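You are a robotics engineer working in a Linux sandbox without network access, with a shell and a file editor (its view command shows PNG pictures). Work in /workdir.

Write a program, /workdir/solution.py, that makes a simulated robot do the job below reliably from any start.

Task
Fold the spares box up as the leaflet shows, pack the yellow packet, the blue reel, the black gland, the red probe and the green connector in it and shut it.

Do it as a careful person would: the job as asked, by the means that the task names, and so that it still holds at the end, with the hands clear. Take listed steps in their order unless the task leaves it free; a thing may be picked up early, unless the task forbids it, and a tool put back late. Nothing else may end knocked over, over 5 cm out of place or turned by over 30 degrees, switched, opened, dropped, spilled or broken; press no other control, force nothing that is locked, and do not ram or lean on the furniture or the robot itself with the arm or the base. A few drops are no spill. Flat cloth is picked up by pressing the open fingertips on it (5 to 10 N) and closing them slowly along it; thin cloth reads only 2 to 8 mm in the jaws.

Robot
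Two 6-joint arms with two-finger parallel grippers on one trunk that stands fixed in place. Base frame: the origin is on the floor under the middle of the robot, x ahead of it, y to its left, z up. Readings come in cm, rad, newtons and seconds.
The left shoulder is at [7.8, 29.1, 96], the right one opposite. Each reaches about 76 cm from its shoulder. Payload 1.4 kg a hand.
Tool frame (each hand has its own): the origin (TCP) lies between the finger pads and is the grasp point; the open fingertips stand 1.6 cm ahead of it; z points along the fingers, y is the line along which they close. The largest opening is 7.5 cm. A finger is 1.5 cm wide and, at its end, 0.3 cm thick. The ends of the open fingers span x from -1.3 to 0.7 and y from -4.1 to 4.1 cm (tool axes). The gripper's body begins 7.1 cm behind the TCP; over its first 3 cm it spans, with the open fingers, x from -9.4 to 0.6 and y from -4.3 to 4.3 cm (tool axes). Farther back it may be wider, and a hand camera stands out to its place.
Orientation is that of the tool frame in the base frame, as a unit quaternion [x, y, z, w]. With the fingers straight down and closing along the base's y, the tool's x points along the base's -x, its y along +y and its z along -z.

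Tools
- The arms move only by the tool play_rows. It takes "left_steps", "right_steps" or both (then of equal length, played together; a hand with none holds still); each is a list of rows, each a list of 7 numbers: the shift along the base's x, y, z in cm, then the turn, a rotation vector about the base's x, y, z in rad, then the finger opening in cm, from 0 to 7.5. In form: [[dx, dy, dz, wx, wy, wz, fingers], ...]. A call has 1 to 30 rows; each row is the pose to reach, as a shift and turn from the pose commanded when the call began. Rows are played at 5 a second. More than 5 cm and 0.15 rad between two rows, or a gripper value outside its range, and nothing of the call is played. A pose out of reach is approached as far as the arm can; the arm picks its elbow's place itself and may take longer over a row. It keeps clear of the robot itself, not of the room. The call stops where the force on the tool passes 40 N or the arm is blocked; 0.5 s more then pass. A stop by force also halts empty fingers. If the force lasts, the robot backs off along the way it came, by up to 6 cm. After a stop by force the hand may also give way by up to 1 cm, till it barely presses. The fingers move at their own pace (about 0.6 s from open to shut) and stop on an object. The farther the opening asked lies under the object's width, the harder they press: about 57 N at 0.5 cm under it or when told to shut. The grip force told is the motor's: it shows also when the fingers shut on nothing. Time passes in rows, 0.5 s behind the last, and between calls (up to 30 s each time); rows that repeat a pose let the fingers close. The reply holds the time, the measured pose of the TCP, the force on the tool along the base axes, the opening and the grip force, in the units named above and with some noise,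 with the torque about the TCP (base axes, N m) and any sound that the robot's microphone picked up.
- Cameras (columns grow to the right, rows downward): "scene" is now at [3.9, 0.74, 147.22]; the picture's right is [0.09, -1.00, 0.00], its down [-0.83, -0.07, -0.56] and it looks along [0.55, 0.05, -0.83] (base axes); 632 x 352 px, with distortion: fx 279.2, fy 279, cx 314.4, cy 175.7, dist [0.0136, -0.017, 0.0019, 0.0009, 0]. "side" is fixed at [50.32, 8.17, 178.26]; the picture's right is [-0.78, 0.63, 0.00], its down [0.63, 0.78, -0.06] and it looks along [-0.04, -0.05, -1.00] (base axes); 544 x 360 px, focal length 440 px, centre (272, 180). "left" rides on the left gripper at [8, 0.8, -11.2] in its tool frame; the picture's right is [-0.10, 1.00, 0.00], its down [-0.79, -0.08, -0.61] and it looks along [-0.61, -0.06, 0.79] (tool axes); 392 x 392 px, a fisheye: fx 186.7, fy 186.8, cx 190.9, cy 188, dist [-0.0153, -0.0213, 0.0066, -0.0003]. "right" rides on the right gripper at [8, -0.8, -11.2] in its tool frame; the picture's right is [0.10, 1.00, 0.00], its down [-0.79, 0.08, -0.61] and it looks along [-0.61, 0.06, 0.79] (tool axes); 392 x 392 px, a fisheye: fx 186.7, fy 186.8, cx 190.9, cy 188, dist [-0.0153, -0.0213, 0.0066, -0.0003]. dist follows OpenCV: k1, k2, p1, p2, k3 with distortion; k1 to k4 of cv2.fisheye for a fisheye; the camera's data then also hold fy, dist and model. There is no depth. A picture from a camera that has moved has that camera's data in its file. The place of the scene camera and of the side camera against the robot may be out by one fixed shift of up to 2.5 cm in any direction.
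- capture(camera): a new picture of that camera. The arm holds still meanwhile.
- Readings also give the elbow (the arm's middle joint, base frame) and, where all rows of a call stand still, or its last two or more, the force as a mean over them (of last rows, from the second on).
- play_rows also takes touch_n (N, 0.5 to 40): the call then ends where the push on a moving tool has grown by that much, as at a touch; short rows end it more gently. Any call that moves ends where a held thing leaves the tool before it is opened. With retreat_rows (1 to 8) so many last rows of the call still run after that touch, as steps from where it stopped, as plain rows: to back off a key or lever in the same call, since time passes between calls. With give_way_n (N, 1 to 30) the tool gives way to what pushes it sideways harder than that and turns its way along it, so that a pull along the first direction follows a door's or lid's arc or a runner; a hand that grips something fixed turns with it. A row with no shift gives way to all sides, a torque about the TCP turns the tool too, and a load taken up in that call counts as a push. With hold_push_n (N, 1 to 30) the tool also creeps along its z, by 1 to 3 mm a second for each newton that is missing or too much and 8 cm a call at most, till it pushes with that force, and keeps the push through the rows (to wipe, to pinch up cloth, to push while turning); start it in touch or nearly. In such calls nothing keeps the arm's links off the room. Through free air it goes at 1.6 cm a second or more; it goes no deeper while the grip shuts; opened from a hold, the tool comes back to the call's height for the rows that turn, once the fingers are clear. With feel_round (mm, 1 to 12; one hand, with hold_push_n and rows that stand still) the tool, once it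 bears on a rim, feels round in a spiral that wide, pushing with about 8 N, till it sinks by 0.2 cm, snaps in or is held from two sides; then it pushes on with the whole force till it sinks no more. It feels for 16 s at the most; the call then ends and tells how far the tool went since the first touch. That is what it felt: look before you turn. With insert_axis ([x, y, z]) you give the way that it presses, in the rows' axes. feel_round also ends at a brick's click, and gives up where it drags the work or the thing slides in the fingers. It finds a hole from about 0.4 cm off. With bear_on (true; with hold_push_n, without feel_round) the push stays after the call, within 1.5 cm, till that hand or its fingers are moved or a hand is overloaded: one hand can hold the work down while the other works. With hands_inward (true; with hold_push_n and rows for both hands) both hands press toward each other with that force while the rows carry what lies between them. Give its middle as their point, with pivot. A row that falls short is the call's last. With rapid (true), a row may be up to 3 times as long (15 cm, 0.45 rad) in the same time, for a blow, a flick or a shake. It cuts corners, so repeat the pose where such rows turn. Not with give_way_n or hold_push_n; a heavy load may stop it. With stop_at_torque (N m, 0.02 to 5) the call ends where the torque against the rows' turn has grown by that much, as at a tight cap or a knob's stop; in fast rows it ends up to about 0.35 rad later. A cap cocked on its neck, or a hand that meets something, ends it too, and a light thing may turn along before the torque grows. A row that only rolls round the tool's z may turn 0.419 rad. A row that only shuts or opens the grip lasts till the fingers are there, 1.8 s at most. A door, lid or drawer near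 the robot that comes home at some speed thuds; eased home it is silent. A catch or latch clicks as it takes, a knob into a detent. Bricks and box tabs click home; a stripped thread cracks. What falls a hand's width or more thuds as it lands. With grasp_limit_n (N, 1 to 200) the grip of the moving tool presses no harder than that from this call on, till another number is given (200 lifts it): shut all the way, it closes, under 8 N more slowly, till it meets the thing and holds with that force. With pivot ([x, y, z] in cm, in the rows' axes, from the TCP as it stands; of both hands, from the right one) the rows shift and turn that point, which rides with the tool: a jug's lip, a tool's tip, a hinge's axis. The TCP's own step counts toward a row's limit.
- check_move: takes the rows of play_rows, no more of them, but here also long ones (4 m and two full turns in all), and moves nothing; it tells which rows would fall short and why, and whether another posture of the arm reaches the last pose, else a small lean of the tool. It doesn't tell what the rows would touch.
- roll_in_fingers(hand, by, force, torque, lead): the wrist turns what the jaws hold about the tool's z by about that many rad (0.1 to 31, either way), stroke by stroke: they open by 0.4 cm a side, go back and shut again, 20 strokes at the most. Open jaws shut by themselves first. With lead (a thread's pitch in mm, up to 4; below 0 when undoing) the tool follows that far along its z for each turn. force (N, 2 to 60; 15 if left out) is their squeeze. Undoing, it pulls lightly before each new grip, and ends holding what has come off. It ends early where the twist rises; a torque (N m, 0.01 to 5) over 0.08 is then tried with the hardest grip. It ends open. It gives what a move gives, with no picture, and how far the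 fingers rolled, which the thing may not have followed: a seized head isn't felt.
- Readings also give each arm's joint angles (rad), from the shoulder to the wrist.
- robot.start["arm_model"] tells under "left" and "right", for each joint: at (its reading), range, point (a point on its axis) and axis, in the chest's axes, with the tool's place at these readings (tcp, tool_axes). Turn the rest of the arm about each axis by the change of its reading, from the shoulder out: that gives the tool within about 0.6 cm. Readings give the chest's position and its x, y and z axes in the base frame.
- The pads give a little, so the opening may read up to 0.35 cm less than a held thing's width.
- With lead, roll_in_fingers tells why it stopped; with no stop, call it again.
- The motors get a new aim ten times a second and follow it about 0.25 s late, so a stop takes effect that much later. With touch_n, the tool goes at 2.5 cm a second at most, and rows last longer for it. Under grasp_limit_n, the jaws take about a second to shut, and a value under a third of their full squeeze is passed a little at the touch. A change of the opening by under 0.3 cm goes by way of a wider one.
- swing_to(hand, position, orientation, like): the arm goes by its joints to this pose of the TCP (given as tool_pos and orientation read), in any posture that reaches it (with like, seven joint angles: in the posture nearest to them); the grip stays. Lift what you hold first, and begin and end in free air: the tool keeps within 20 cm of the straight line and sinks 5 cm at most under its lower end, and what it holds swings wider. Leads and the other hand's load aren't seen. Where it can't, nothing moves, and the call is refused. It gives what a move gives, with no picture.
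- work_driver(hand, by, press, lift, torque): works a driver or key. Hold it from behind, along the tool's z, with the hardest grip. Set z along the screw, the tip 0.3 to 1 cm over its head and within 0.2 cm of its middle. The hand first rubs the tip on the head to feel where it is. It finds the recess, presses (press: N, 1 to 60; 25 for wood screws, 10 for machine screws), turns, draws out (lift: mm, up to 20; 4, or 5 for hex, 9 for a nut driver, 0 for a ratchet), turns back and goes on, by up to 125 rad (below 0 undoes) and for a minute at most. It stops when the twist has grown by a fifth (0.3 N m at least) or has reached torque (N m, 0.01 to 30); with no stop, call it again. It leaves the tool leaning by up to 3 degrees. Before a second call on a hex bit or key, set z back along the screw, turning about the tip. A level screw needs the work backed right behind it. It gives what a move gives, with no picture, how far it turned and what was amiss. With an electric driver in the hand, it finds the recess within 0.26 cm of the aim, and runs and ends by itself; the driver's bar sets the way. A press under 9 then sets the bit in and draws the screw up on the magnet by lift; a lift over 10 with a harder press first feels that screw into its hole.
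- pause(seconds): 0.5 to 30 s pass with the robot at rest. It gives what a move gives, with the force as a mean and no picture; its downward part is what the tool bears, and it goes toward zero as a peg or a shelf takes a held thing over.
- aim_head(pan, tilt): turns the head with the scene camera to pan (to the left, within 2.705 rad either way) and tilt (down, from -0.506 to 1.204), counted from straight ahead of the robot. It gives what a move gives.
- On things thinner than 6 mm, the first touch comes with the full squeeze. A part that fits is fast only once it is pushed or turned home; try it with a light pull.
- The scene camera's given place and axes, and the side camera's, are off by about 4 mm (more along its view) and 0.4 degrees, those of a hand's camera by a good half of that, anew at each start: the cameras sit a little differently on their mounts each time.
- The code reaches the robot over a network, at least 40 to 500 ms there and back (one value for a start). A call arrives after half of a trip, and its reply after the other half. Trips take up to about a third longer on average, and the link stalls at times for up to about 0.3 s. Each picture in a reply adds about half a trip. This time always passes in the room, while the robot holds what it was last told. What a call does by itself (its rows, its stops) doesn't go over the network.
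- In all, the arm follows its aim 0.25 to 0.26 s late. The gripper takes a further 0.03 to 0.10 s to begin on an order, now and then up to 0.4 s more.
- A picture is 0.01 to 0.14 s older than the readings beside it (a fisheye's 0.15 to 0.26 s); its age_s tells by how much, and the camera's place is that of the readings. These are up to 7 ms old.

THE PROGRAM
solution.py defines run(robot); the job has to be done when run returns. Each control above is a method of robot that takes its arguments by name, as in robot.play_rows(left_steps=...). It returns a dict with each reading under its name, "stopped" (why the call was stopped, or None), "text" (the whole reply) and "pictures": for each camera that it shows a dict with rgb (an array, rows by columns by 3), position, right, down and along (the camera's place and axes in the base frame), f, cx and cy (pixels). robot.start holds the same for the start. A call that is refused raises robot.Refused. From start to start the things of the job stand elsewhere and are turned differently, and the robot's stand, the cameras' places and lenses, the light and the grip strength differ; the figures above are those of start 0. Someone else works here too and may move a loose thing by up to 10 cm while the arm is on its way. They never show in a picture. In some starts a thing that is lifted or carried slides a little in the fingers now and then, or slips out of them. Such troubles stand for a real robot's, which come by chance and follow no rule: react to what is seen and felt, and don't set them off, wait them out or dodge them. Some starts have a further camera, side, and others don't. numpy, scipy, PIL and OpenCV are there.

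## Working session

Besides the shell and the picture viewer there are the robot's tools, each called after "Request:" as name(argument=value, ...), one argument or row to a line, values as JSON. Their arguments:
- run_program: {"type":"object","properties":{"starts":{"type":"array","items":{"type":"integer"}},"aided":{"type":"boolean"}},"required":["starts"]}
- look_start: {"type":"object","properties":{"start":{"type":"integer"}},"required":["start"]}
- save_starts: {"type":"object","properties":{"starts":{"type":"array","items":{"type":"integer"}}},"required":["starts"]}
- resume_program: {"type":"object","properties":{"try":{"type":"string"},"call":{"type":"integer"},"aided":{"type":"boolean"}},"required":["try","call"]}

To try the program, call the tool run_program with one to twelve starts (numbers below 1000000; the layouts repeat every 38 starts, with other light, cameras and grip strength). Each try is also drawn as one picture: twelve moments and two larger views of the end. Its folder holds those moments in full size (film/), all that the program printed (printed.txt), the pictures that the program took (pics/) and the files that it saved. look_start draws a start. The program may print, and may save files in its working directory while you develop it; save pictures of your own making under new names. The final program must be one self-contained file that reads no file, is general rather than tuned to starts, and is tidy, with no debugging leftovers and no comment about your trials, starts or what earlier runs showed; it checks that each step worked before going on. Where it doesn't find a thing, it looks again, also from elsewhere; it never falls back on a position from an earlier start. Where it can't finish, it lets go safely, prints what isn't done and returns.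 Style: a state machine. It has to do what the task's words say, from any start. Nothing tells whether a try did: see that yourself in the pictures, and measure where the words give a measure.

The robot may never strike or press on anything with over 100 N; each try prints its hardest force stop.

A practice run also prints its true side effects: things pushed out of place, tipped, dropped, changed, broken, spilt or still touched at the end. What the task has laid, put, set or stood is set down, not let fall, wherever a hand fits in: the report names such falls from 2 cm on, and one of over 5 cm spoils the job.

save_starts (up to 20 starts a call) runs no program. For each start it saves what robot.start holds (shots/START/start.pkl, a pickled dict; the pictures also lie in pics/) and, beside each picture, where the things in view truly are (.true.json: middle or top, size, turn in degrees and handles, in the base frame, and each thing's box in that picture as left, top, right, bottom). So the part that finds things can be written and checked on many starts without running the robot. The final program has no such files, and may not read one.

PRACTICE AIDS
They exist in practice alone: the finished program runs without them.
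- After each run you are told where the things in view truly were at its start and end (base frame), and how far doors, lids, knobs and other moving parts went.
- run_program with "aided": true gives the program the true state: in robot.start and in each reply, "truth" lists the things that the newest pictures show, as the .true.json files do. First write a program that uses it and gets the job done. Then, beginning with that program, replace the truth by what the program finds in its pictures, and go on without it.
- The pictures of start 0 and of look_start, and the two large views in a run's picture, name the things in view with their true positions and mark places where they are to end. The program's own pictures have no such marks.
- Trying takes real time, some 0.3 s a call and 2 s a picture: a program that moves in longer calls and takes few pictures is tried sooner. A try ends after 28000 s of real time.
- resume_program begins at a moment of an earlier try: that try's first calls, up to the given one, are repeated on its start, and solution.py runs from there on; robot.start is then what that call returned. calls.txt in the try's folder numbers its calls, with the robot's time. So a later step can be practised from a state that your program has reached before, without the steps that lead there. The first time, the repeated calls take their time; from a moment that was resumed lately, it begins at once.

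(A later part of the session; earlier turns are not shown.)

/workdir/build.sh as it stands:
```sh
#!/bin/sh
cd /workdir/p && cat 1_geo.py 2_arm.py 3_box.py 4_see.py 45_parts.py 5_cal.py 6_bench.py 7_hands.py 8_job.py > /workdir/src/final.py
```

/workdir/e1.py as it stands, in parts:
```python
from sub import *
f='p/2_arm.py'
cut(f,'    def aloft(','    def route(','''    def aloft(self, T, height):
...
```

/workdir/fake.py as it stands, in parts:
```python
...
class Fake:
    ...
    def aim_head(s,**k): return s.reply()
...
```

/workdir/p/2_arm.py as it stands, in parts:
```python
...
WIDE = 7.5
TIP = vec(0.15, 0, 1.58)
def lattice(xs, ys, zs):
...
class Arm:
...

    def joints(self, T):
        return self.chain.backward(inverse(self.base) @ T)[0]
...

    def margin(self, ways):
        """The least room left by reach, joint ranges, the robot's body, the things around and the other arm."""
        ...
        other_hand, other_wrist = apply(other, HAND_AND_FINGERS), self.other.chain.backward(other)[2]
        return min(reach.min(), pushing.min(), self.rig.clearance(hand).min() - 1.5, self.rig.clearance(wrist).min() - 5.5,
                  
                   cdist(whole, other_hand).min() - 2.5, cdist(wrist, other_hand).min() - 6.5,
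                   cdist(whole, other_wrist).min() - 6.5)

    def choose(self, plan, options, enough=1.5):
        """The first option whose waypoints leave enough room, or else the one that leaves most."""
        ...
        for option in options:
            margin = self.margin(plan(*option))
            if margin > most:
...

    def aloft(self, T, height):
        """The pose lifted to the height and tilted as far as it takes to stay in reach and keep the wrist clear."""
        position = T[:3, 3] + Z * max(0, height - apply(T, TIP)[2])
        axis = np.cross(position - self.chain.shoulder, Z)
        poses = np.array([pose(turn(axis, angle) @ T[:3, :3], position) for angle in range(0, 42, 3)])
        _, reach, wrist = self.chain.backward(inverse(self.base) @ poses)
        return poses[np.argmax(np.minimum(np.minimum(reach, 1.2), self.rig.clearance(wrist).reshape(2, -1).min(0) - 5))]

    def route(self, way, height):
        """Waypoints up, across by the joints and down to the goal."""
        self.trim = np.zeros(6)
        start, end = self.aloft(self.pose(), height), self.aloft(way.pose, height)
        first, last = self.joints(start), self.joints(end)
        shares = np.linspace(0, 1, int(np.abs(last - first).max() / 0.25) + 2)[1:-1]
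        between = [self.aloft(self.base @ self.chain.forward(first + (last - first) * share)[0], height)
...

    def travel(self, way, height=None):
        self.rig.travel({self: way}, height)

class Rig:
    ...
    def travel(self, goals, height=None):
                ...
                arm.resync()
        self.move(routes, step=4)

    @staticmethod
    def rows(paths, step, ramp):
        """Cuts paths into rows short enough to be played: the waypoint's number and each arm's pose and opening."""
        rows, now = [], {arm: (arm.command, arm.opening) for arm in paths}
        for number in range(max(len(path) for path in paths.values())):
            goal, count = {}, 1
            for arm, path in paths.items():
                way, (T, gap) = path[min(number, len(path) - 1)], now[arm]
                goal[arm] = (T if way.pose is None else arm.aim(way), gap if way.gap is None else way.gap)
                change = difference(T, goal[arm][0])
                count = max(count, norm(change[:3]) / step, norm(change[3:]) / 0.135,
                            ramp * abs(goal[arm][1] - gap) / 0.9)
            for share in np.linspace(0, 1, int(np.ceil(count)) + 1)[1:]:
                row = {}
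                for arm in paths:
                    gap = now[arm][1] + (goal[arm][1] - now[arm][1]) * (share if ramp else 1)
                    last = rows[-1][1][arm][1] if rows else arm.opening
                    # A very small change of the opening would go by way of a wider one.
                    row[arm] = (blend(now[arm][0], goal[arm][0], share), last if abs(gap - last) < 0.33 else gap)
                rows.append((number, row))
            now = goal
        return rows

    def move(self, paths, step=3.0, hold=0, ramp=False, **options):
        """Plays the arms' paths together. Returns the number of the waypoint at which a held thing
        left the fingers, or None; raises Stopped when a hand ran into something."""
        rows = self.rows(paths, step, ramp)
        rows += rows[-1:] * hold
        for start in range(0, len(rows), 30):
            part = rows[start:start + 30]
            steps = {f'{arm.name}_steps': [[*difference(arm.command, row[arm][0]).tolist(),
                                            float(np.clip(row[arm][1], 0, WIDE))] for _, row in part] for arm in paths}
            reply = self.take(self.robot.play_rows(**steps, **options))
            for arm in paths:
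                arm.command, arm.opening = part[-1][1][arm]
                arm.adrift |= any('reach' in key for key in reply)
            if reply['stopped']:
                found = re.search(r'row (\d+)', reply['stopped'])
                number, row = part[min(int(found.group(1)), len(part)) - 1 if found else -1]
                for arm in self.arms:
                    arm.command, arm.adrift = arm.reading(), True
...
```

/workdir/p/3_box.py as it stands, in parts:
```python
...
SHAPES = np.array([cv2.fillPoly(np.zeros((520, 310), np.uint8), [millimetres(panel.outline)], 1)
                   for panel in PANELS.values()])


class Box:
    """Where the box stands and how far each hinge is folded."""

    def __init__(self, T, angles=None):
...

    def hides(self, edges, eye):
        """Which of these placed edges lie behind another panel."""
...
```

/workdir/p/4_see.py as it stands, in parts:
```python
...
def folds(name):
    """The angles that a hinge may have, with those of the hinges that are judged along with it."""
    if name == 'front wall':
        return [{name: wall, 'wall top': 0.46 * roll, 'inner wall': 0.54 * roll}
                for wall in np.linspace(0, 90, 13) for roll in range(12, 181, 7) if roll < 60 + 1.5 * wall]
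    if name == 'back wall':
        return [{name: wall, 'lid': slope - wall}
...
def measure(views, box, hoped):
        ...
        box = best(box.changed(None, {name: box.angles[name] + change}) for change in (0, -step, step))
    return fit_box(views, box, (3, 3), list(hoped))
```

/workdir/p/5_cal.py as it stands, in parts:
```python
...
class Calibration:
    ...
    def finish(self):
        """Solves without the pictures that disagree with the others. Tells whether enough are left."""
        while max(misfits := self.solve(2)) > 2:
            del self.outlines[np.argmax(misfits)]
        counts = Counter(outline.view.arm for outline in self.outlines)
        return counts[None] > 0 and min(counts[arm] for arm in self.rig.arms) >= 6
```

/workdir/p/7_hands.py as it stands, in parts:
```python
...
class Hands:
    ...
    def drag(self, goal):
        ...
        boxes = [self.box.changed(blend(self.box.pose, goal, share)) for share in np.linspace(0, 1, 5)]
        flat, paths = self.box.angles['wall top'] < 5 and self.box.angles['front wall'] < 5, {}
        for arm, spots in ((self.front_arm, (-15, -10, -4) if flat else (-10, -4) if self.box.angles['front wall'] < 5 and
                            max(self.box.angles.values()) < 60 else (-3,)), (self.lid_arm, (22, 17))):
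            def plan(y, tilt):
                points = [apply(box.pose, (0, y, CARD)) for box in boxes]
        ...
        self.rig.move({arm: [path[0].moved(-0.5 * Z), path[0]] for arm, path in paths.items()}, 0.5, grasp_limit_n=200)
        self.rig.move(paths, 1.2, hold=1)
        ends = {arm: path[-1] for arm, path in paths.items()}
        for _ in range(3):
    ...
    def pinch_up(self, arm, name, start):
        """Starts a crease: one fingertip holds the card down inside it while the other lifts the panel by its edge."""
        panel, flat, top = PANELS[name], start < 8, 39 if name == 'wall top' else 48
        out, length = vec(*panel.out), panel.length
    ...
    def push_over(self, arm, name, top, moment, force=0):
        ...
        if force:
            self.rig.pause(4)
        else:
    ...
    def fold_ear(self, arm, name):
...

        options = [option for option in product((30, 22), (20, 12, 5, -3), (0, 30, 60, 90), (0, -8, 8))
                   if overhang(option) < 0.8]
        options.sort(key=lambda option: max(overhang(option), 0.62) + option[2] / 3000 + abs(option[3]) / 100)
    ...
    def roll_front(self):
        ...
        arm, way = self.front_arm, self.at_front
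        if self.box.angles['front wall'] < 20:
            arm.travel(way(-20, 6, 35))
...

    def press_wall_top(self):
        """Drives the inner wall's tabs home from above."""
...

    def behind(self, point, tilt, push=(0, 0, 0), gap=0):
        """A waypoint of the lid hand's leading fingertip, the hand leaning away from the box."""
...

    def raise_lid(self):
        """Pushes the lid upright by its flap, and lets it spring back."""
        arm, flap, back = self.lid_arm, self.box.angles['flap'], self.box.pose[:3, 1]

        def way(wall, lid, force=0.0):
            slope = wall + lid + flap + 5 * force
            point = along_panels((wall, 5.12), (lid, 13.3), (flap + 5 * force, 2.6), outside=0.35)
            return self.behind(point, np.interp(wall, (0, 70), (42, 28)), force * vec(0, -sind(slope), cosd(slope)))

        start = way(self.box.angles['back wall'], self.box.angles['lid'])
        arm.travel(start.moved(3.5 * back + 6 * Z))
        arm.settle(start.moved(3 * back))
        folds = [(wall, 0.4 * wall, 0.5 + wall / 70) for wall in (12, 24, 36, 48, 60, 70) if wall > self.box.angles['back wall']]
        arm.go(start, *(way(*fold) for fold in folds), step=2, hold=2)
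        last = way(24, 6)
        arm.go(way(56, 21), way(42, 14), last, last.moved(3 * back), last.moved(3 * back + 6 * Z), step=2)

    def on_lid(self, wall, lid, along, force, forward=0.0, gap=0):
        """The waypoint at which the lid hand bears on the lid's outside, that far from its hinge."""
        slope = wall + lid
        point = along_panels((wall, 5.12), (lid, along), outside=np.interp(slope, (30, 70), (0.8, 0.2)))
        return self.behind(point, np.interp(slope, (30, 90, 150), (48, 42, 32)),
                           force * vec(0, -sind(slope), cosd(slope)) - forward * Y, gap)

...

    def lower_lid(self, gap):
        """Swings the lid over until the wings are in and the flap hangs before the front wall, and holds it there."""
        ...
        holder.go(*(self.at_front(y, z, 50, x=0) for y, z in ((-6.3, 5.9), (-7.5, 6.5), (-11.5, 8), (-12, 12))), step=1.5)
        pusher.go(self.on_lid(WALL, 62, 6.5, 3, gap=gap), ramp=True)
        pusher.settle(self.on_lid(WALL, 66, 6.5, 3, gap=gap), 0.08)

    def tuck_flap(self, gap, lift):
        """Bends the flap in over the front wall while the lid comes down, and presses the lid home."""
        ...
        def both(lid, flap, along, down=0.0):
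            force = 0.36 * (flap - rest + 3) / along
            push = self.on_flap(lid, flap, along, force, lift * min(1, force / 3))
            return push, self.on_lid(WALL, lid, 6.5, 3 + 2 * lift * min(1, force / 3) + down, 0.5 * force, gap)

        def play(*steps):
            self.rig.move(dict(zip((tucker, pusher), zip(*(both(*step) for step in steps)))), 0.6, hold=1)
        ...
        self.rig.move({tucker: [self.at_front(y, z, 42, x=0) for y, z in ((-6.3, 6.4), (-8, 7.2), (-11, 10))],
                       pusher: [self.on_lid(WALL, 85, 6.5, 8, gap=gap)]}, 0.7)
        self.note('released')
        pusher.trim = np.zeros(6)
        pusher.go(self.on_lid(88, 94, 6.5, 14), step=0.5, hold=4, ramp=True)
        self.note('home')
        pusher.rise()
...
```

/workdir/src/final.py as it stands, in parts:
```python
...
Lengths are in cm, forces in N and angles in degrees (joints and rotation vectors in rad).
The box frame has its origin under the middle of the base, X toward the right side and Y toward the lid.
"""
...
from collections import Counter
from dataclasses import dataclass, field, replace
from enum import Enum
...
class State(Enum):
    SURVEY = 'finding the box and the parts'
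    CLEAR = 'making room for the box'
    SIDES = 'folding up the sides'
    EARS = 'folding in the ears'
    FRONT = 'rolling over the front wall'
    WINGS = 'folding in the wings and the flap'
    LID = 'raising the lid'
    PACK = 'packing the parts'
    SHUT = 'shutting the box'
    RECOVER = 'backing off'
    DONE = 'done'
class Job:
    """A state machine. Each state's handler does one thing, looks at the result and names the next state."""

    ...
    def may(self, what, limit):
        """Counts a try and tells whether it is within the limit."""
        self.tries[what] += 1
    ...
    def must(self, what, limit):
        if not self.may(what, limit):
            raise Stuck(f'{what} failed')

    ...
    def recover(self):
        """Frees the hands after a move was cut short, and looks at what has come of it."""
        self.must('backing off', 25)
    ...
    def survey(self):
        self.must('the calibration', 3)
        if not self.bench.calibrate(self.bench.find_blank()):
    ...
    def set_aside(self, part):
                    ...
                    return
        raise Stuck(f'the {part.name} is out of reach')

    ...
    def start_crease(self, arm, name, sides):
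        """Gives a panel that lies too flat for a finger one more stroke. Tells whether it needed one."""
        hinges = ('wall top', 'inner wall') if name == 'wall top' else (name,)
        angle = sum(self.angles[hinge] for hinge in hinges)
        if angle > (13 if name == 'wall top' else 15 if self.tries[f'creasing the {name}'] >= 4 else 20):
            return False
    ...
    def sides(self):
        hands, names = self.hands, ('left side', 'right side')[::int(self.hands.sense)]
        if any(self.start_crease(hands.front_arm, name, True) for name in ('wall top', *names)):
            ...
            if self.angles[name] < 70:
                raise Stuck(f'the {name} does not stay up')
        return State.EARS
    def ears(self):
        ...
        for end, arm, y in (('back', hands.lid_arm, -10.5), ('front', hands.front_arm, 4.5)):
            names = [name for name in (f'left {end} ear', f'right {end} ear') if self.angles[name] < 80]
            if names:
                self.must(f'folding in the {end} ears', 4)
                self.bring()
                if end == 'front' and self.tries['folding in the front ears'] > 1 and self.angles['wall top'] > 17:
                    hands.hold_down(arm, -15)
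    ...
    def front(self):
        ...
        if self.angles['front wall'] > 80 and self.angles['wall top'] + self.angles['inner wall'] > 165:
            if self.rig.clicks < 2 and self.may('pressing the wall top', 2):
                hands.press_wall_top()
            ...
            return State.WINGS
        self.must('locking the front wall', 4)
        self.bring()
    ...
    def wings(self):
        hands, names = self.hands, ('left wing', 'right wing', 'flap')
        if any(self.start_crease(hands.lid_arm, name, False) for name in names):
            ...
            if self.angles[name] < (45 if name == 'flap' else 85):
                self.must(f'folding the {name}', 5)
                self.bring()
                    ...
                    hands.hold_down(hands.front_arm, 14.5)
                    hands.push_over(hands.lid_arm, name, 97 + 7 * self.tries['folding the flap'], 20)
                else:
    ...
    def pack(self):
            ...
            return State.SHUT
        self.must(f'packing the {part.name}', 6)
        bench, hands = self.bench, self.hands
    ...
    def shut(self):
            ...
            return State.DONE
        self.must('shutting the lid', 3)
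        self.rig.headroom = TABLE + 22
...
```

```bash
cd /workdir
python3 - <<'E'
from sub import *
# ---- geo
sub('p/1_geo.py','from dataclasses','from contextlib import contextmanager\nfrom dataclasses')
# ---- arm
f='p/2_arm.py'
cut(f,"        return min(reach.min(), pushing.min()","    def choose",'''        return min(reach.min(), pushing.min(), self.rig.clearance(hand).min() - 1.5,
                   self.rig.clearance(wrist).min() - 5.5, cdist(whole, other_hand).min() - 2.5,
                   cdist(wrist, other_hand).min() - 6.5, cdist(whole, other_wrist).min() - 6.5,
                   cdist(hand, obstacles).min(initial=99) - 1.8, cdist(wrist, obstacles).min(initial=99) - 6)

''')
sub(f,"def margin(self, ways):","def margin(self, ways, obstacles=np.zeros((0, 3))):")
sub(f,"def choose(self, plan, options, enough=1.5):","def choose(self, plan, options, enough=1.5, **around):")
sub(f,"self.margin(plan(*option))","self.margin(plan(*option), **around)")
cut(f,"    def aloft","    def route",'''    def aloft(self, T, height):
        """The pose lifted to the height, tilted as far as it takes to stay in reach, and drawn back from the shelf."""
        position = T[:3, 3] + Z * max(0, height - apply(T, TIP)[2])
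        axis = np.cross(position - self.chain.shoulder, Z)
        poses = np.array([pose(turn(axis, angle) @ T[:3, :3], position) for angle in range(0, 42, 3)])
        _, reach, wrist = self.chain.backward(inverse(self.base) @ poses)
        best = np.argmax(np.minimum(np.minimum(reach, 1.2), self.rig.clearance(wrist).reshape(2, -1).min(0) - 5))
        points = np.vstack([apply(poses[best], HAND), wrist[best::len(poses)] + (4, 4, 0)])[:, :2]
        return pose(None, (X + Y) * min(0, (self.rig.shelf - points).max(1).min() - 2)) @ poses[best]

''')
sub(f,"np.abs(last - first).max() / 0.25","np.abs(last - first).max() / 0.18")
sub(f,'''    def travel(self, way, height=None):
        self.rig.travel({self: way}, height)''','''    def travel(self, way, height=None):
        return self.rig.travel({self: way}, height)''')
sub(f,"        self.move(routes, step=4)","        return self.move(routes, step=4)")
sub(f,'''    def joints(self, T):''','''    def hides(self, eye, point):
        """Whether the hand is in the way from the eye to the point."""
        fingers = [lattice((0,), (side * (self.gap / 2 + 0.3),), (1, -0.5, -2, -3.5, -5)) for side in (1, -1)]
        rays = apply(self.pose(), np.vstack([HAND, *fingers])) - eye
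        sight = unit(point - eye)
        return ((rays @ sight > 8) & (norm(np.cross(rays, sight)) < 1.5)).any()

    def joints(self, T):''')
# ---- box
f='p/3_box.py'
sub(f,'''                   for panel in PANELS.values()])


class Box''','''                   for panel in PANELS.values()])
FACE_PANELS, *FACE_CELLS = np.nonzero(SHAPES[:, ::12, ::12])
FACE_POINTS = np.c_[1.2 * np.transpose(FACE_CELLS[::-1]) - (15.5, 21), np.zeros(len(FACE_PANELS))]


class Box''')
sub(f,'''    def hides(self, edges''','''    def surface(self):
        """Points all over the panels."""
        T = self.panel_poses[np.r_[FACE_PANELS, FEW_EDGES.panel]]
        return np.einsum('nij,nj->ni', T[:, :3, :3], np.vstack([FACE_POINTS, FEW_EDGES.point])) + T[:, :3, 3]

    def hides(self, edges''')
# ---- see
sub('p/4_see.py',"    return fit_box(views, box, (3, 3), list(hoped))","    return fit_box(views, box, (3, 3), [name for name in hoped if box.angles[name] < 45])")
# ---- cal
sub('p/5_cal.py','''        """Solves without the pictures that disagree with the others. Tells whether enough are left."""
        while max(misfits := self.solve(2)) > 2:''','''        """Solves without the pictures that disagree with the others. Tells whether enough are left, and
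        among them all those of the head, which show that the blank has lain still."""
        while len(self.outlines) > 12 and max(misfits := self.solve(2)) > 2:''')
sub('p/5_cal.py',"counts[None] > 0 and min(counts[arm] for arm in self.rig.arms) >= 6","counts[None] == 3 and min(counts[arm] for arm in self.rig.arms) >= 6")
E
cat > p/6_bench.py <<'E'


# ------------------------------------------------------------------ the bench

CAMERA = vec(8, 0, -11.2)           # a hand's camera in the tool frame
SIGHT = unit(vec(-0.14, 0, 1))      # the middle of what it sees past the fingers


def looking(eye, target, azimuth):
    """The waypoint that has the hand's camera at the eye and the target in sight."""
    R, sight = facing(azimuth), unit(target - eye)
    R = turn(np.cross(R @ SIGHT, sight), np.degrees(np.arccos(R @ SIGHT @ sight))) @ R
    return Way.to(eye, R, WIDE, at=CAMERA)


class Bench:
    """What is known of the table, the box and the parts, and the looking that finds it out."""

    # For the left arm, and mirrored for the right: where its camera is put for calibration and which way it faces.
    STATIONS = ((28, 20, 104, -20), (34, 32, 100, -75), (26, 2, 103, 0), (44, 26, 102, -110), (30, 0, 101, 25),
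                (39, 12, 103, -60), (22, 26, 98, -45), (40, 14, 106, 40), (28, -2, 101, -30), (40, 22, 101, -10),
                (34, 10, 98, -95), (24, 12, 96, 20))
    # Likewise for a search: where the camera is put, which spot it looks at and which way it faces.
    LOOKOUTS = (((33, 18, 104), (48, 26), 0), ((42, 22, 104), (62, 6), -35), ((36, 22, 102), (28, 0), -90),
                ((30, 36, 102), (34, 44), 30))

    def __init__(self, rig):
        self.rig = rig
        self.box = None
        self.hoped = {}     # the angles that the hinges being worked on should come to
        self.places = {}    # each part's pose on the table, with X along its length
        self.room = self.front_edge = self.left_edge = self.leaflet = None

    @property
    def sense(self):
        """1 if the box has its lid to the robot's right and its right side toward the robot, else -1."""
        return -np.sign(self.box.pose[0, 0])

    def overview(self):
        """A picture from the head with the arms out of the way."""
        self.rig.travel({arm: Way.to(vec(26, 44 * arm.side, 102), facing(20 * arm.side, 10)) for arm in self.rig.arms})
        return self.rig.view()

    def find_blank(self):
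        for pan in (0, 0.4, -0.4):
            self.rig.take(self.rig.robot.aim_head(pan=pan, tilt=1.0))
            view = self.overview()
            box, share = fit_box([view], search_box(view, Box(table_pose(45, 0, 0)), np.arange(0, 360, 4)))
            if share > 0.5:
                self.box = box
                self.map_table(view)
                return view
        raise Stuck('the flat box is not to be seen')

    def map_table(self, view):
        """Finds the table's edges, the leaflet's foot and how much room there is round each spot, parts aside."""
        pixels, (x, y, _) = view.project(PLAN), np.moveaxis(PLAN, 2, 0)
        blank = cv2.dilate(sample(box_mask(view, self.box), pixels), np.ones((5, 5))) > 127
        bare = cv2.morphologyEx(sample(np.uint8(view.table) * 255, pixels), cv2.MORPH_OPEN, np.ones((3, 3))) > 127
        free = cv2.morphologyEx(np.uint8(bare | blank), cv2.MORPH_CLOSE, np.ones((3, 3)))
        labels = cv2.connectedComponents(free, connectivity=4)[1]
        free = labels == np.bincount(labels[blank]).argmax()
        ahead = np.abs(y[0]) < 32
        self.front_edge = np.percentile(np.where(free, x, 99).min(0)[ahead], 60)
        self.left_edge = np.median(np.where(free, y, -99).max(1)[np.abs(x[:, 0] - self.front_edge - 20) < 15])
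        self.rig.shelf = vec(self.front_edge + 24, self.left_edge + 1)
        far = np.where(free & ahead, x, 0).max(0)
        far = np.where((far > 50) & (y[0] < self.left_edge - 3), far, 99)
        self.rig.horizon = y[0], -cv2.dilate(-far, np.ones((7, 1))).ravel()
        self.leaflet = np.percentile(far[np.abs(y[0]) < 22], 20)
        for place in self.places.values():
            free |= norm(PLAN - place[:3, 3]) < 5
        free &= (x >= self.front_edge) & (y <= self.left_edge)
        self.room = cv2.distanceTransform(np.uint8(np.pad(free, 1)), cv2.DIST_L2, 5)[1:-1, 1:-1] * PLAN_CELL

    def calibrate(self, overview):
        """Tells whether the arms and cameras could be calibrated on the flat blank."""
        rig, calibration = self.rig, Calibration(self.rig, self.box)
        middle = apply(self.box.pose, (0, 6, 0))
        shift = np.clip(middle - (44, -2, TABLE), (-2, -12, 0), (4, 4, 0))
        calibration.add_view(overview)
        for arm in rig.arms:
            for number, (x, y, z, azimuth) in enumerate(self.STATIONS):
                ways = (looking(vec(x, y * arm.side, z) + share * shift, middle, azimuth * arm.side) for share in (1, 0))
                if way := next((way for way in ways if arm.margin([way]) > 0.7), None):
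                    arm.travel(way)
                    arm.go(way, hold=1)
                    if calibration.add_view(rig.view(arm)) and number < 3:
                        calibration.solve()
            calibration.add_view(self.overview())
        if not calibration.finish():
            return False
        for arm in rig.arms:
            def plan(y, tilt):
                point = apply(calibration.box.pose, (0, y, CARD))
                return [Way.to(point, facing(bearing(point - arm.chain.shoulder), tilt), 0, -14 * Z)]

            way, = arm.plan(plan, product(vec(-4, -14, 8, 20) * arm.side * self.sense, (10, 25, 40)), 2)
            arm.press(way)
            calibration.add_touch(arm, way.push)
            arm.rise()
            self.overview()
        calibration.solve(2)
        self.box = calibration.box
        return True

    def watch(self, height=92, aside=26):
        """Pictures of the box from the head and from both its ends."""
        middle = apply(self.box.pose, (0, 4, 0))
        x, y = np.clip(middle[0] - 6, 30, 38), np.clip(middle[1], -10, 10)
        self.rig.travel({arm: arm.plan(lambda back: [Way.to(vec(x - back, y + aside * arm.side, height),
                                                            facing(-80 * arm.side, 35))], product((0, 3, 6, 9)))[0]
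                         for arm in self.rig.arms})
        return [self.rig.view(arm) for arm in (None, *self.rig.arms)]

    def look(self):
        """Measures anew where the box stands and how far the hinges that were worked on are folded."""
        for stand, doubted in (((), {}), ((98, 30), self.box.angles)):
            box, share = measure(self.watch(*stand), self.box, doubted | self.hoped)
            if share > 0.45:
                self.box, self.hoped = box, {}
                return
        raise Stuck('the box no longer stands as it should')

    @contextmanager
    def working(self, hoped):
        """Wraps a piece of work on the box, which is measured afterwards."""
        self.hoped = hoped
        yield
        self.look()

    def spot(self, view, part, around, within):
        """What looks most like the part near a point: how much so, less for a long way off, and its pose."""
        x, y, _ = np.moveaxis(FINE_PLAN, 2, 0)
        allowed = (norm(FINE_PLAN - around) < within) & (x > self.front_edge - 4) & (y < self.left_edge + 2)
        found = [(overlap - 0.003 * norm(place[:3, 3] - around), place) for overlap, place in sightings(view, part, allowed)
                 if not any(arm.hides(view.pose[:3, 3], place[:3, 3] + Z) for arm in self.rig.arms)]
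        worth, place = max(found, key=lambda sighting: sighting[0], default=(0, np.eye(4)))
        return worth, pose(None, CARD * Z * (norm(self.box.surface() - place[:3, 3]).min() < 1)) @ place

    def search_views(self):
        yield self.overview()
        for (eye, target, azimuth), arm in product(self.LOOKOUTS, self.rig.arms):
            way = looking(vec(*eye) * (1, arm.side, 1), vec(*target, TABLE) * (1, arm.side, 1), azimuth * arm.side)
            if arm.margin([way]) > 1:
                arm.travel(way)
                arm.go(way, hold=1)
                yield self.rig.view(arm)
                self.overview()

    def find_parts(self, parts):
        """Looks for these parts from the head and, as long as one is in doubt, from elsewhere."""
        best = dict.fromkeys(parts, (0, None))
        for view in self.search_views():
            for part in parts:
                sighting = self.spot(view, part, self.places.get(part, self.box.pose)[:3, 3], 70)
                best[part] = max(best[part], sighting, key=lambda sighting: sighting[0])
            if all(worth > 0.6 for worth, _ in best.values()):
                break
        for part, (worth, place) in best.items():
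            if worth < 0.35:
                raise Stuck(f'the {part.name} is not to be seen')
            self.places[part] = place

    def locate(self, part, arm):
        """Looks with a hand's camera for a part near where it should lie, and tells whether it is there."""
        expected = self.places[part]
        worth, place = self.spot(self.rig.view(arm), part, expected[:3, 3], 13)
        if worth > 0.35:
            twist = bearing(expected[:, 0]) - bearing(place[:, 0])
            self.places[part] = place @ pose(turn(Z, twist if part.round else 180 * round(twist / 180)))
        return worth > 0.35
E
python3 - <<'E'
from sub import *
f='/workdir/p/7_hands.py'
cut(f,"        flat, paths = self.box.angles['wall top']","            def plan(y, tilt):",'''        angles, paths = self.box.angles, {}
        front_spots = (-3,) if max(angles.values()) > 60 else (-10, -4) if angles['wall top'] > 5 else (-15, -10, -4)
        for arm, spots in ((self.front_arm, front_spots), (self.lid_arm, (22, 17))):
''')
sub(f,"        self.rig.move(paths, 1.2, hold=1)\n","        self.bench.box = boxes[2]\n        self.rig.move(paths, 1.2, hold=1)\n")
sub(f,"PANELS[name], start < 8, 39","PANELS[name], start < (8 if name == 'wall top' else 13), 39")
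sub(f,"self.rig.pause(4)","self.rig.pause(8)")
sub(f,'''product((30, 22), (20, 12, 5, -3), (0, 30, 60, 90), (0, -8, 8))
                   if overhang(option) < 0.8]''','''product((30, 22), (20, 12, 5, -3), (0, 30, 60, 90), (0, -8, 8))
                   if overhang(option) < 0.8 and (option[0] == 30 or option[1] == 20)]''')
cut(f,"        if self.box.angles['front wall'] < 20:","    def press_wall_top",'''        rolls = ((75, 3.2, 0.5, 4.5, 35), (90, 3.2, 0.4, 6, 33), (105, 3.4, 0.2, 7, 26), (120, 3.7, 0, 7, 17),
                 (135, 4, 0, 5.5, 7), (150, 4.3, 0, 3.5, -2))
        if self.box.angles['front wall'] < 20:
            arm.travel(way(-20, 6, 35))
            arm.go(way(-19.5, 0.7, 35), step=1.5, hold=1)
            ways = [way(-16.5, 0.7, 35)]
            ways += [way(-7.15 - reach * cosd(fold), 0.14 + reach * sind(fold), 35, gap, vec(0, sind(fold), cosd(fold)) * 1.5)
                     for fold, reach, gap in ((15, 8.8, 0), (30, 8.5, 0), (45, 8.2, 0), (60, 8, 1.5), (75, 8, 2.5), (90, 8, 3.5))]
            ways += [way(-5.5, 7.8, 35, 4.6, (0, 2, -0.5)), way(-4.6, 7.2, 35, 5.4, (0, 1.3, -2.5))]
        else:
            # The wall has sprung back half rolled: the outer finger stands it up again.
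            arm.travel(way(-10, 13, 42, 5.5))
            arm.go(way(-10, 7, 42, 5.5), way(-6.5, 7.2, 42, 5.5, (0, 2, 0)), step=1.2)
            arm.settle(way(-4.2, 6.8, 40, 4.4, (0, 5, 0)), 0.08)
            ways, rolls = [way(-4.2, 5.2, 30, 3.7, (0, 3, -3)), way(-4.1, 3.7, 18, 3.4, (0, 1, -5))], rolls[4:]
        for fold, radius, slack, push, tilt in rolls:
            y = -7.3 + 0.65 * sind(min(fold, 90)) + radius * sind(fold) + 0.25 * cosd(fold)
            z = 5.27 + 0.65 * cosd(min(fold, 90)) + radius * cosd(fold) + 0.15 * sind(fold)
            ways.append(way(y, z, tilt, (y + 7.45) / cosd(tilt) - 0.15 + slack, -push * Z))
        while ways:
            reached = arm.go(*ways, step=1.2, ramp=True, grasp_limit_n=200)
            ways = [] if reached is None else ways[reached + 1:]
        arm.trim = np.zeros(6)

    def lock_front(self):
        """Squeezes the inner wall's foot up to the slots, drags it down into them with slipping pads and lets go."""
        arm, way = self.front_arm, self.at_front

        def squeeze(target, force):
            """Returns the height that the fingers have come to."""
            for _ in range(3):
                if arm.go(replace(target, gap=0), step=0.5, hold=4, grasp_limit_n=force) is None:
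                    break
            return arm.reading()[2, 3]

        if arm.gap < 4.3:
            squeeze(way(-6.05, 1.15, -8, 1.7), 45)
            squeeze(way(-6.05, 1.15, 0, 1.1), 45)
            for force in (14, 10, 7):
                height = squeeze(way(-6.05, 1.15, 0, 1.1), force)
                sunk = height - squeeze(way(-6.25, 0.9, 0, 0.9, -25 * Z), force)
                squeeze(way(-6.25, 1.1, 0, 0.9, -3 * Z), force)
                if self.rig.clicks >= 2 or sunk > 0.3:
                    break
        for z in (2, 2, 2.5, 9):
            arm.go(way(-3.5, z, 0, WIDE if arm.gap > 4.3 else 6.5), step=2)

''')
sub(f,"WIDE if arm.gap > 4.3 else 6.5","6.5")
cut(f,"    def raise_lid","    def on_lid",'''    def raise_lid(self):
        """Lifts the lid upright by a fingertip that bears on its flap, and lets it spring back."""
        arm, flap, back = self.lid_arm, self.box.angles['flap'], self.box.pose[:3, 1]

        def way(wall, lid, force=0.0):
            bent = flap + 5 * force
            point = along_panels((wall, 5.12), (lid, 13.3), (bent, 1.7), outside=0.3)
            push = force * vec(0, -sind(wall + lid + bent), cosd(wall + lid + bent))
            lift = 0.4 * force * vec(0, -sind(wall + lid), cosd(wall + lid))
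            return self.behind(point, np.interp(wall, (0, 70), (42, 28)), push + lift)

        wall, lid = self.box.angles['back wall'], self.box.angles['lid']
        arm.travel(way(wall, lid).moved(4 * back + 6 * Z))
        arm.settle(way(wall, lid).moved(3 * back))
        arm.settle(way(wall, lid, 2.8), 0.06)
        folds = ((5, 1), (12, 4), (24, 10), (36, 16), (48, 22), (60, 27), (72, 31))
        arm.go(*(way(*fold, 3) for fold in folds if sum(fold) > wall + lid), step=1.5, hold=2)
        last = way(24, 6)
        arm.go(way(56, 21, 1.5), way(42, 14, 1), last, last.moved(3 * back), last.moved(3 * back + 6 * Z), step=2)

''')
sub(f,"def on_lid(self, wall, lid, along, force, forward=0.0, gap=0):","def on_lid(self, wall, lid, along, force, forward=0.0):")
sub(f,"- forward * Y, gap)","- forward * Y)")
cut(f,"    def behind","    def raise_lid",'''    def behind(self, point, tilt, push=(0, 0, 0)):
        """A waypoint of the lid hand's leading fingertip, the hand leaning away from the box."""
        R = tool_axes(-Y * sind(tilt) - Z * cosd(tilt), -self.sense * Y) @ turn(Y, -18)
        return self.box.way(point, R, 0, push, TIP + Y * self.sense * 0.15)

''')
sub(f,"def lower_lid(self, gap):","def lower_lid(self):")
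sub(f,"pusher.go(self.on_lid(WALL, 62, 6.5, 3, gap=gap), ramp=True)","pusher.go(self.on_lid(WALL, 62, 6.5, 3))")
sub(f,"66, 6.5, 3, gap=gap), 0.08)","66, 6.5, 3), 0.08)")
sub(f,"def tuck_flap(self, gap, lift):","def tuck_flap(self):")
cut(f,"            push = self.on_flap(lid, flap, along, force, lift","        def play",'''            lift = 2.5 * min(1, force / 3)
            return (self.on_flap(lid, flap, along, force, lift),
                    self.on_lid(WALL, lid, 6.5, 3 + 2 * lift + down, 0.5 * force))

''')
sub(f,"6.5, 8, gap=gap)","6.5, 8)")
sub(f,"step=0.5, hold=4, ramp=True)\n        self.note","step=0.5, hold=4)\n        self.note")
cut(f,"    @staticmethod\n    def grasp",None,'''    @staticmethod
    def grasp(part, place, heading, tilt):
        """The waypoints from which a part is looked at and at which the open fingers stand round it.
        The heading is counted from its length."""
        width = part.size[0] if part.round else abs(cosd(heading)) * part.size[1] + abs(sind(heading)) * part.size[0]
        R, slant = place[:3, :3] @ facing(heading, tilt), 0.6 * abs(sind(tilt))
        way = Way.to(apply(place, Z * (0.4 + slant)) + R[:, 2] * slant, R, min(WIDE, width + 2.2))
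        return [way.moved(5 * Z - 6 * R[:, 2], WIDE), way]

    def pick(self, arm, part, grip):
        """Looks at a part from close by and takes it up. Tells whether it is in the fingers."""
        for _ in range(2):
            expected = self.bench.places[part]
            above, way = self.grasp(part, expected, *grip)
            arm.travel(above)
            arm.go(above, hold=1)
            if not self.bench.locate(part, arm):
                return False
            above, way = self.grasp(part, self.bench.places[part], *grip)
            if arm.margin([above, way]) < 0:
                return False
            if norm(self.bench.places[part][:3, 3] - expected[:3, 3]) < 3:
                break
        arm.settle(way.moved(3 * Z))
        arm.go(way, step=1.2)
        arm.grip(0, hold=4, grasp_limit_n=30)
        arm.load = way
        return self.carry(arm, partial(arm.go, way.moved(3 * Z, 0), step=1.5))

    @staticmethod
    def carry(arm, move):
        """Makes a move with a part, going on if it only shifts in the fingers. Tells whether it is still held."""
        for _ in range(4):
            if arm.gap < 0.6 or move() is None:
                break
            arm.grip(0, hold=3)
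        if arm.gap < 0.6:
            arm.load = None
        return arm.load is not None

    def put(self, arm, way):
        """Carries the part just above what is in its path and sets it down. Tells whether it was held till then."""
        surface, path = self.box.surface(), np.linspace(apply(arm.pose(), TIP), way.point, 20)
        height = surface[cdist(surface[:, :2], path[:, :2]).min(1) < 9, 2].max(initial=TABLE + 2) + 2.5
        moves = (partial(arm.travel, way.moved(Z * (height - way.point[2]), 0), height),
                 partial(arm.settle, way.moved(2.6 * Z, 0)), partial(arm.go, way.moved(-0.1 * Z, 0), step=0.8, hold=1))
        if not all(self.carry(arm, move) for move in moves):
            return False
        gap, arm.load = arm.gap + 1, None
        arm.grip(gap, hold=2)
        arm.go(way.moved(Z * 3, gap), way.moved(Z * 8, gap), step=2)
        return True
''')
E
cat > p/8_job.py <<'E'


# ------------------------------------------------------------------ the job

class State(Enum):
    SURVEY = 'finding the box and the parts'
    CLEAR = 'making room for the box'
    SIDES = 'folding up the sides'
    EARS = 'folding in the ears'
    FRONT = 'rolling over the front wall'
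    WINGS = 'folding in the wings and the flap'
    LID = 'raising the lid'
    PACK = 'packing the parts'
    SHUT = 'shutting the box'
    DONE = 'done'
    RECOVER = 'backing off'
    GIVE_UP = 'giving up'


# The angles at which the hinges should come to rest while the box stands open.
OPEN = ({name: 86 if 'side' in name else 101 if 'wing' in name else 92 for name in HINGES} |
        {'front wall': 90, 'wall top': 84, 'inner wall': 96, 'back wall': 38, 'lid': 10, 'flap': 60})
# Spots round the flat blank that the fingers need as well.
FINGER_ROOM = np.vstack([lattice((-5, 0, 5), (-21,), (0,)), lattice((-15.8, 15.8), (-5, -2, 2, 5), (0,)),
                         lattice((-14.3, 14.3), (18, 21, 23), (0,)), lattice((-3, 0, 3), (31.8,), (0,))])


def wished(*names):
    return {name: OPEN[name] for name in names}


def corners(part, place):
    half = vec(*part.size) / 2
    return apply(place, part.body * (1, 1, 0) if part.round else lattice((-half[0], 0, half[0]), (-half[1], half[1]), (0,)))


class Job:
    """A state machine. Each state's handler does one thing, looks at the result and names the next state."""

    def __init__(self, robot):
        self.rig = Rig(robot)
        self.bench = Bench(self.rig)
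        self.hands = None
        self.tries = Counter()
        self.unpacked = list(PARTS)
        self.state = self.step = State.SURVEY   # the step is the last state that was part of the job proper
        self.trouble = None

    def run(self):
        while self.state is not State.DONE:
            if self.state not in (State.RECOVER, State.GIVE_UP):
                self.step = self.state
            try:
                self.state = getattr(self, self.state.name.lower())()
            except Stopped:
                self.state = State.RECOVER
            except Stuck as trouble:
                self.state, self.trouble = State.GIVE_UP, trouble

    def may(self, what, limit):
        """Counts a try and tells whether it is within the limit."""
        self.tries[what] += 1
        return self.tries[what] <= limit

    def must(self, what, limit):
        if not self.may(what, limit):
            raise Stuck(f'{what} failed')

    @property
    def angles(self):
        return self.bench.box.angles

    @property
    def lid_slope(self):
        return self.angles['back wall'] + self.angles['lid']

    def free_hands(self):
        """Lifts both hands off the work and sets down what they carry where it came from."""
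        self.tries['blocked'] += 1
        for arm in self.rig.arms[::(-1) ** self.tries['blocked']]:
            homeward = unit((arm.chain.shoulder - arm.reading()[:3, 3]) * (1, 1, 0))
            arm.rise(0 if arm.load else min(WIDE, arm.gap + 1.5), homeward * 4 * (self.tries['blocked'] > 1))
        for arm in self.rig.arms:
            if arm.load:
                self.hands.put(arm, arm.load)

    def recover(self):
        """Frees the hands after a move was cut short, and looks at what has come of it."""
        self.must('backing off', 40)
        self.free_hands()
        if self.step is not State.SURVEY:
            self.bench.look()
        self.tries['blocked'] = 0
        return self.step

    def give_up(self):
        steps = list(State)
        undone = [state.value for state in steps[steps.index(self.step):steps.index(State.DONE)]]
        print(f'Stopped because {self.trouble}. Not done: {", ".join(undone)}.')
        if self.unpacked:
            print(f'Not packed: {", ".join(part.name for part in self.unpacked)}.')
        for _ in range(3):
            with suppress(Stopped):
                self.free_hands()
                self.bench.overview()
                break
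        return State.DONE

    def survey(self):
        bench = self.bench
        self.must('the calibration', 4)
        if not bench.calibrate(bench.find_blank()):
            return State.SURVEY
        self.hands = Hands(bench)
        bench.map_table(bench.overview())
        bench.find_parts(PARTS)
        bench.map_table(bench.overview())
        return State.CLEAR

    def work_pose(self, sides=False, near=False):
        """Where the box is best worked on, at its sides or elsewhere; near is for work that needs table under
        its near edge."""
        bench, sense = self.bench, self.hands.sense
        x, y, yaw = (38.5, 5, 8) if sides else (40, 0, 0)
        return table_pose(max(min(x, bench.leaflet - (20 if sides else 17.5)), bench.front_edge + (10 if near else 6)),
                          min(y * sense, bench.left_edge - 29 + 9 * sense), 90 + (90 + yaw) * sense)

    def bring(self, sides=False, near=False):
        goal = self.work_pose(sides, near)
        for _ in range(3):
            change = difference(self.bench.box.pose, goal)
            if abs(change[0]) < 1.6 and abs(change[1]) < 2.5 and abs(change[5]) < 0.07:
                return
            with self.bench.working({}):
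                self.hands.drag(goal)

    def arms_for(self, part):
        return sorted(self.rig.arms, key=lambda arm: norm(self.bench.places[part][:3, 3] - arm.chain.shoulder))

    def free_spots(self, part, arm, busy, relay):
        """Spots on the table for a part, the best first: clear of the busy points, uncrowded and in easy reach.
        A relay spot lies between the two arms, on the blank too while that is flat."""
        spots, room = PLAN[::3, ::3].reshape(-1, 3), self.bench.room[::3, ::3].ravel()
        others = [self.bench.places[other][:3, 3] for other in self.unpacked if other is not part]
        room = np.minimum(room, cdist(spots, np.reshape(others, (-1, 3))).min(1, initial=99) - 3.5)
        distance = norm((spots - arm.chain.shoulder)[:, :2])
        leeway = np.full(len(spots), 99) if relay and self.step is State.CLEAR else busy.query(spots[:, :2])[0]
        leeway = leeway - part.size[0] / 2
        cost = (np.maximum(0, 4 - leeway) + 1.5 * np.maximum(0, 6 - room) + 0.3 * np.maximum(0, np.abs(distance - 38) - 10) +
                0.05 * norm(spots - (vec(40, 0, TABLE) if relay else self.bench.places[part][:3, 3])) * (1 + 5 * relay))
        usable = (room > 3.5) & (leeway > 1.7) & (distance < 56)
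        return spots[usable][np.argsort(cost[usable])[:120]]

    def set_aside(self, part, busy):
        """Moves a part to a free spot from which it can be packed, or else to where the other hand can take it on."""
        bench, hands, place = self.bench, self.hands, self.bench.places[part]
        around, grips = {'obstacles': bench.box.surface()}, {}
        headings = [heading for heading in range(0, 360, 15) if part.size[0] < 6 or abs(sind(heading)) < 0.8]
        options = sorted(product(headings, (10, 25, -8, 38, 45, 50)),
                         key=lambda o: abs(o[1] - 8) + (not part.round) * (45 * abs(sind(2 * o[0])) + 20 * abs(sind(o[0]))))
        for arm in self.arms_for(part):
            grips[arm] = arm.choose(partial(hands.grasp, part, place), options, 1, **around)
        for relay, (arm, (grip, margin)) in product((False, True), grips.items()):
            spots, taker = self.free_spots(part, arm, busy, relay), arm.other if relay else arm
            for spot, skew in product(spots[:len(spots) * (margin > 0.1)], (0, 35, -35, 70, -70, 100, -100)):
                goal = table_pose(*spot[:2], bearing(spot - arm.chain.shoulder) - grip[0] + skew)
                goal[2, 3] += CARD * (norm(around['obstacles'] - spot).min() < 2)
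                ways = hands.grasp(part, goal, *grip)
                if arm.margin(ways, **around) > min(margin, 1.2) - 0.1 and self.can_take(taker, part, goal, relay):
                    if hands.pick(arm, part, grip) and hands.put(arm, ways[1]):
                        bench.places[part] = goal
                    bench.find_parts(self.unpacked)
                    return
        raise Stuck(f'the {part.name} is out of reach')

    def can_take(self, arm, part, place, only_take):
        if only_take:
            return any(arm.margin(self.hands.grasp(part, place, heading, 25)) > 1.5 for heading in (0, 180))
        return self.packing(arm, part, place, 1.4) is not None

    def packing(self, arm, part, place, needed):
        """The grip with which the arm can take a part from that place to its slot, and its pose there; or None."""
        hands = self.hands
        box = self.bench.box if self.step is State.PACK else Box(self.work_pose(near=True), OPEN)
        slot = apply(box.pose, (part.slot[0] * hands.sense, part.slot[1], CARD))
        azimuth = bearing(-hands.own_end(arm) if part.round else -hands.sense * X)

        def goal(heading):
            return pose(box.pose[:3, :3] @ turn(Z, azimuth - heading), slot)

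        def plan(*grip):
            return hands.grasp(part, place, *grip) + hands.grasp(part, goal(grip[0]), *grip)

        options = [(heading, tilt) for tilt in (18, 8, 28, 36) for heading in range(0, 360, 45 if part.round else 180)]
        grip, margin = arm.choose(plan, options, 1.4, obstacles=box.surface())
        return (grip, goal(grip[0])) if margin >= needed else None

    def clear(self):
        """Sets aside each part that lies where the box will go, or that could not be packed from where it lies."""
        bench = self.bench
        blank = Box(np.eye(4)).surface()
        goals = [self.work_pose(sides, near) for sides in (True, False) for near in (True, False)]
        path = [blend(bench.box.pose, goal, share) for goal in goals[:2] for share in np.linspace(0, 1, 6)]
        busy = cKDTree(np.vstack([apply(T, blank) for T in path + goals] + [apply(T, FINGER_ROOM) for T in goals])[:, :2])
        for part in PARTS:
            place = bench.places[part]
            in_the_way = busy.query(corners(part, place)[:, :2])[0].min() < 1.1
            if in_the_way or not any(self.packing(arm, part, place, 1) for arm in self.arms_for(part)):
                if self.may(f'setting aside the {part.name}', 5):
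                    self.set_aside(part, busy)
                    return State.CLEAR
        bench.look()
        return State.SIDES

    def start_crease(self, arm, name, sides):
        """Gives a panel that lies too flat for a finger one more stroke. Tells whether it needed one."""
        angle = max(0, self.angles[name])
        if angle > (10.5 if name == 'wall top' else 15 if self.tries[f'creasing the {name}'] >= 4 else 20):
            return False
        self.must(f'creasing the {name}', 12)
        self.bring(sides, near=PANELS[name].hinge[0] * self.hands.sense > 0)
        with self.bench.working({name: 13 if name == 'wall top' else angle + 18}):
            self.hands.pinch_up(arm, name, angle)
        return True

    def sides(self):
        hands, names = self.hands, ('left side', 'right side')[::int(self.hands.sense)]
        if any(self.start_crease(hands.front_arm, name, True) for name in ('wall top', *names)):
            return State.SIDES
        for name, arm in zip(names, (hands.front_arm, hands.lid_arm)):
            if self.angles[name] < 81 and self.may(f'folding the {name}', 3):
                self.bring(sides=True)
                with self.bench.working(wished(name) | {ear: -10 for ear in HINGES if PANELS[ear].parent == name}):
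                    hands.hold_down(arm.other, 9.5 * hands.own_end(arm.other)[1])
                    hands.push_over(arm, name, 153, 18, 13 + 3 * self.tries[f'folding the {name}'])
                    arm.other.rise()
                return State.SIDES
            if self.angles[name] < 70:
                raise Stuck(f'the {name} does not stay up')
        return State.EARS

    def ears(self):
        hands = self.hands
        for end, arm, y in (('back', hands.lid_arm, -10.5), ('front', hands.front_arm, 4.5)):
            names = [name for name in (f'left {end} ear', f'right {end} ear') if self.angles[name] < 76]
            if names:
                self.must(f'folding in the {end} ears', 4)
                self.bring()
                with self.bench.working(wished('left side', 'right side', *names) | {'wall top': 13}):
                    if end == 'front' and self.angles['wall top'] > 24 - 7 * (self.tries['folding in the front ears'] > 1):
                        hands.hold_down(arm, -15)
                        arm.rise()
                    hands.hold_down(arm.other, y)
                    for name in names:
                        hands.fold_ear(arm, name)
                    arm.other.rise()
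                return State.EARS
        return State.FRONT

    def front(self):
        hands, locked = self.hands, wished('front wall', 'wall top', 'inner wall')
        if self.angles['front wall'] > 78 and self.angles['wall top'] + self.angles['inner wall'] > 160:
            if self.rig.clicks >= 2 or not self.may('pressing the wall top', 2):
                return State.WINGS
            with self.bench.working(locked):
                hands.press_wall_top()
            return State.FRONT
        self.must('locking the front wall', 5)
        self.bring()
        self.rig.clicks = 0
        with self.bench.working(locked):
            hands.hold_down(hands.lid_arm, 4.5)
            hands.roll_front()
            hands.lock_front()
            hands.lid_arm.rise()
        return State.FRONT

    def wings(self):
        hands, names = self.hands, ('left wing', 'right wing', 'flap')
        if any(self.start_crease(hands.lid_arm, name, False) for name in names):
            return State.WINGS
        for name in names:
            # The wings have to drop into the box freely; the flap keeps its spring, which holds the lid shut.
            if self.angles[name] < (45 if name == 'flap' else 85):
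                self.must(f'folding the {name}', 5)
                self.bring()
                with self.bench.working(wished(name)):
                    if name == 'flap':
                        hands.hold_down(hands.front_arm, 14.5)
                        hands.push_over(hands.lid_arm, name, 97 + 7 * self.tries['folding the flap'], 20)
                    else:
                        hands.hold_down(hands.front_arm, 10.5, 22)
                        hands.push_over(hands.lid_arm, name, 165, 16, 9.5)
                    hands.front_arm.rise()
                return State.WINGS
        return State.LID

    def lid(self):
        hands = self.hands
        if self.lid_slope > 27:
            return State.PACK
        self.must('raising the lid', 5)
        if self.lid_slope < 6:
            self.bring(near=True)
        self.rig.headroom = TABLE + 20
        with self.bench.working(wished('back wall', 'lid', 'flap')):
            hands.hold_down(hands.front_arm, -1, 38)
            hands.raise_lid()
            hands.front_arm.rise()
        return State.LID

    def inside(self, part, slack):
        """Whether a part lies in the box and, but for that slack, out of the way of the wings and the flap."""
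        x, y, _ = apply(inverse(self.bench.box.pose), corners(part, self.bench.places[part])).T
        return np.abs(x).max() < 7.8 + slack and -5.3 - slack < y.min() and y.max() < 7 + slack

    def pack(self):
        if not self.unpacked:
            return State.SHUT
        bench, hands, part = self.bench, self.hands, self.unpacked[0]
        self.must(f'packing the {part.name}', 7)
        for arm in self.arms_for(part):
            if plan := self.packing(arm, part, bench.places[part], 0.5):
                grip, goal = plan
                above, way = hands.grasp(part, goal, *grip)
                with bench.working({}):
                    laid = hands.pick(arm, part, grip) and hands.put(arm, way)
                    if laid:
                        bench.places[part] = goal
                        arm.go(replace(above, gap=None), above, hold=2)
                        bench.locate(part, arm)
                if not laid:
                    bench.find_parts(self.unpacked)
                if self.inside(part, 0 if self.tries[f'packing the {part.name}'] < 4 else 2):
                    self.unpacked.remove(part)
                return State.PACK
        self.set_aside(part, cKDTree(bench.box.surface()[:, :2]))
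        return State.PACK

    def shut(self):
        if self.lid_slope > 171:
            return State.DONE
        if self.lid_slope <= 27:
            return State.LID
        self.must('shutting the lid', 5)
        self.rig.headroom = TABLE + 22
        with self.bench.working({'back wall': 88, 'lid': 94, 'flap': 86}):
            self.hands.lower_lid()
            self.hands.tuck_flap()
            self.rig.pause(5)
        return State.SHUT


def run(robot):
    Job(robot).run()
E
sed -i 's/from contextlib import contextmanager/from contextlib import contextmanager, suppress/' p/1_geo.py; ./build.sh; python3 -c "import sys; sys.path.insert(0,'src'); import final"
```

```text
(no output)
```

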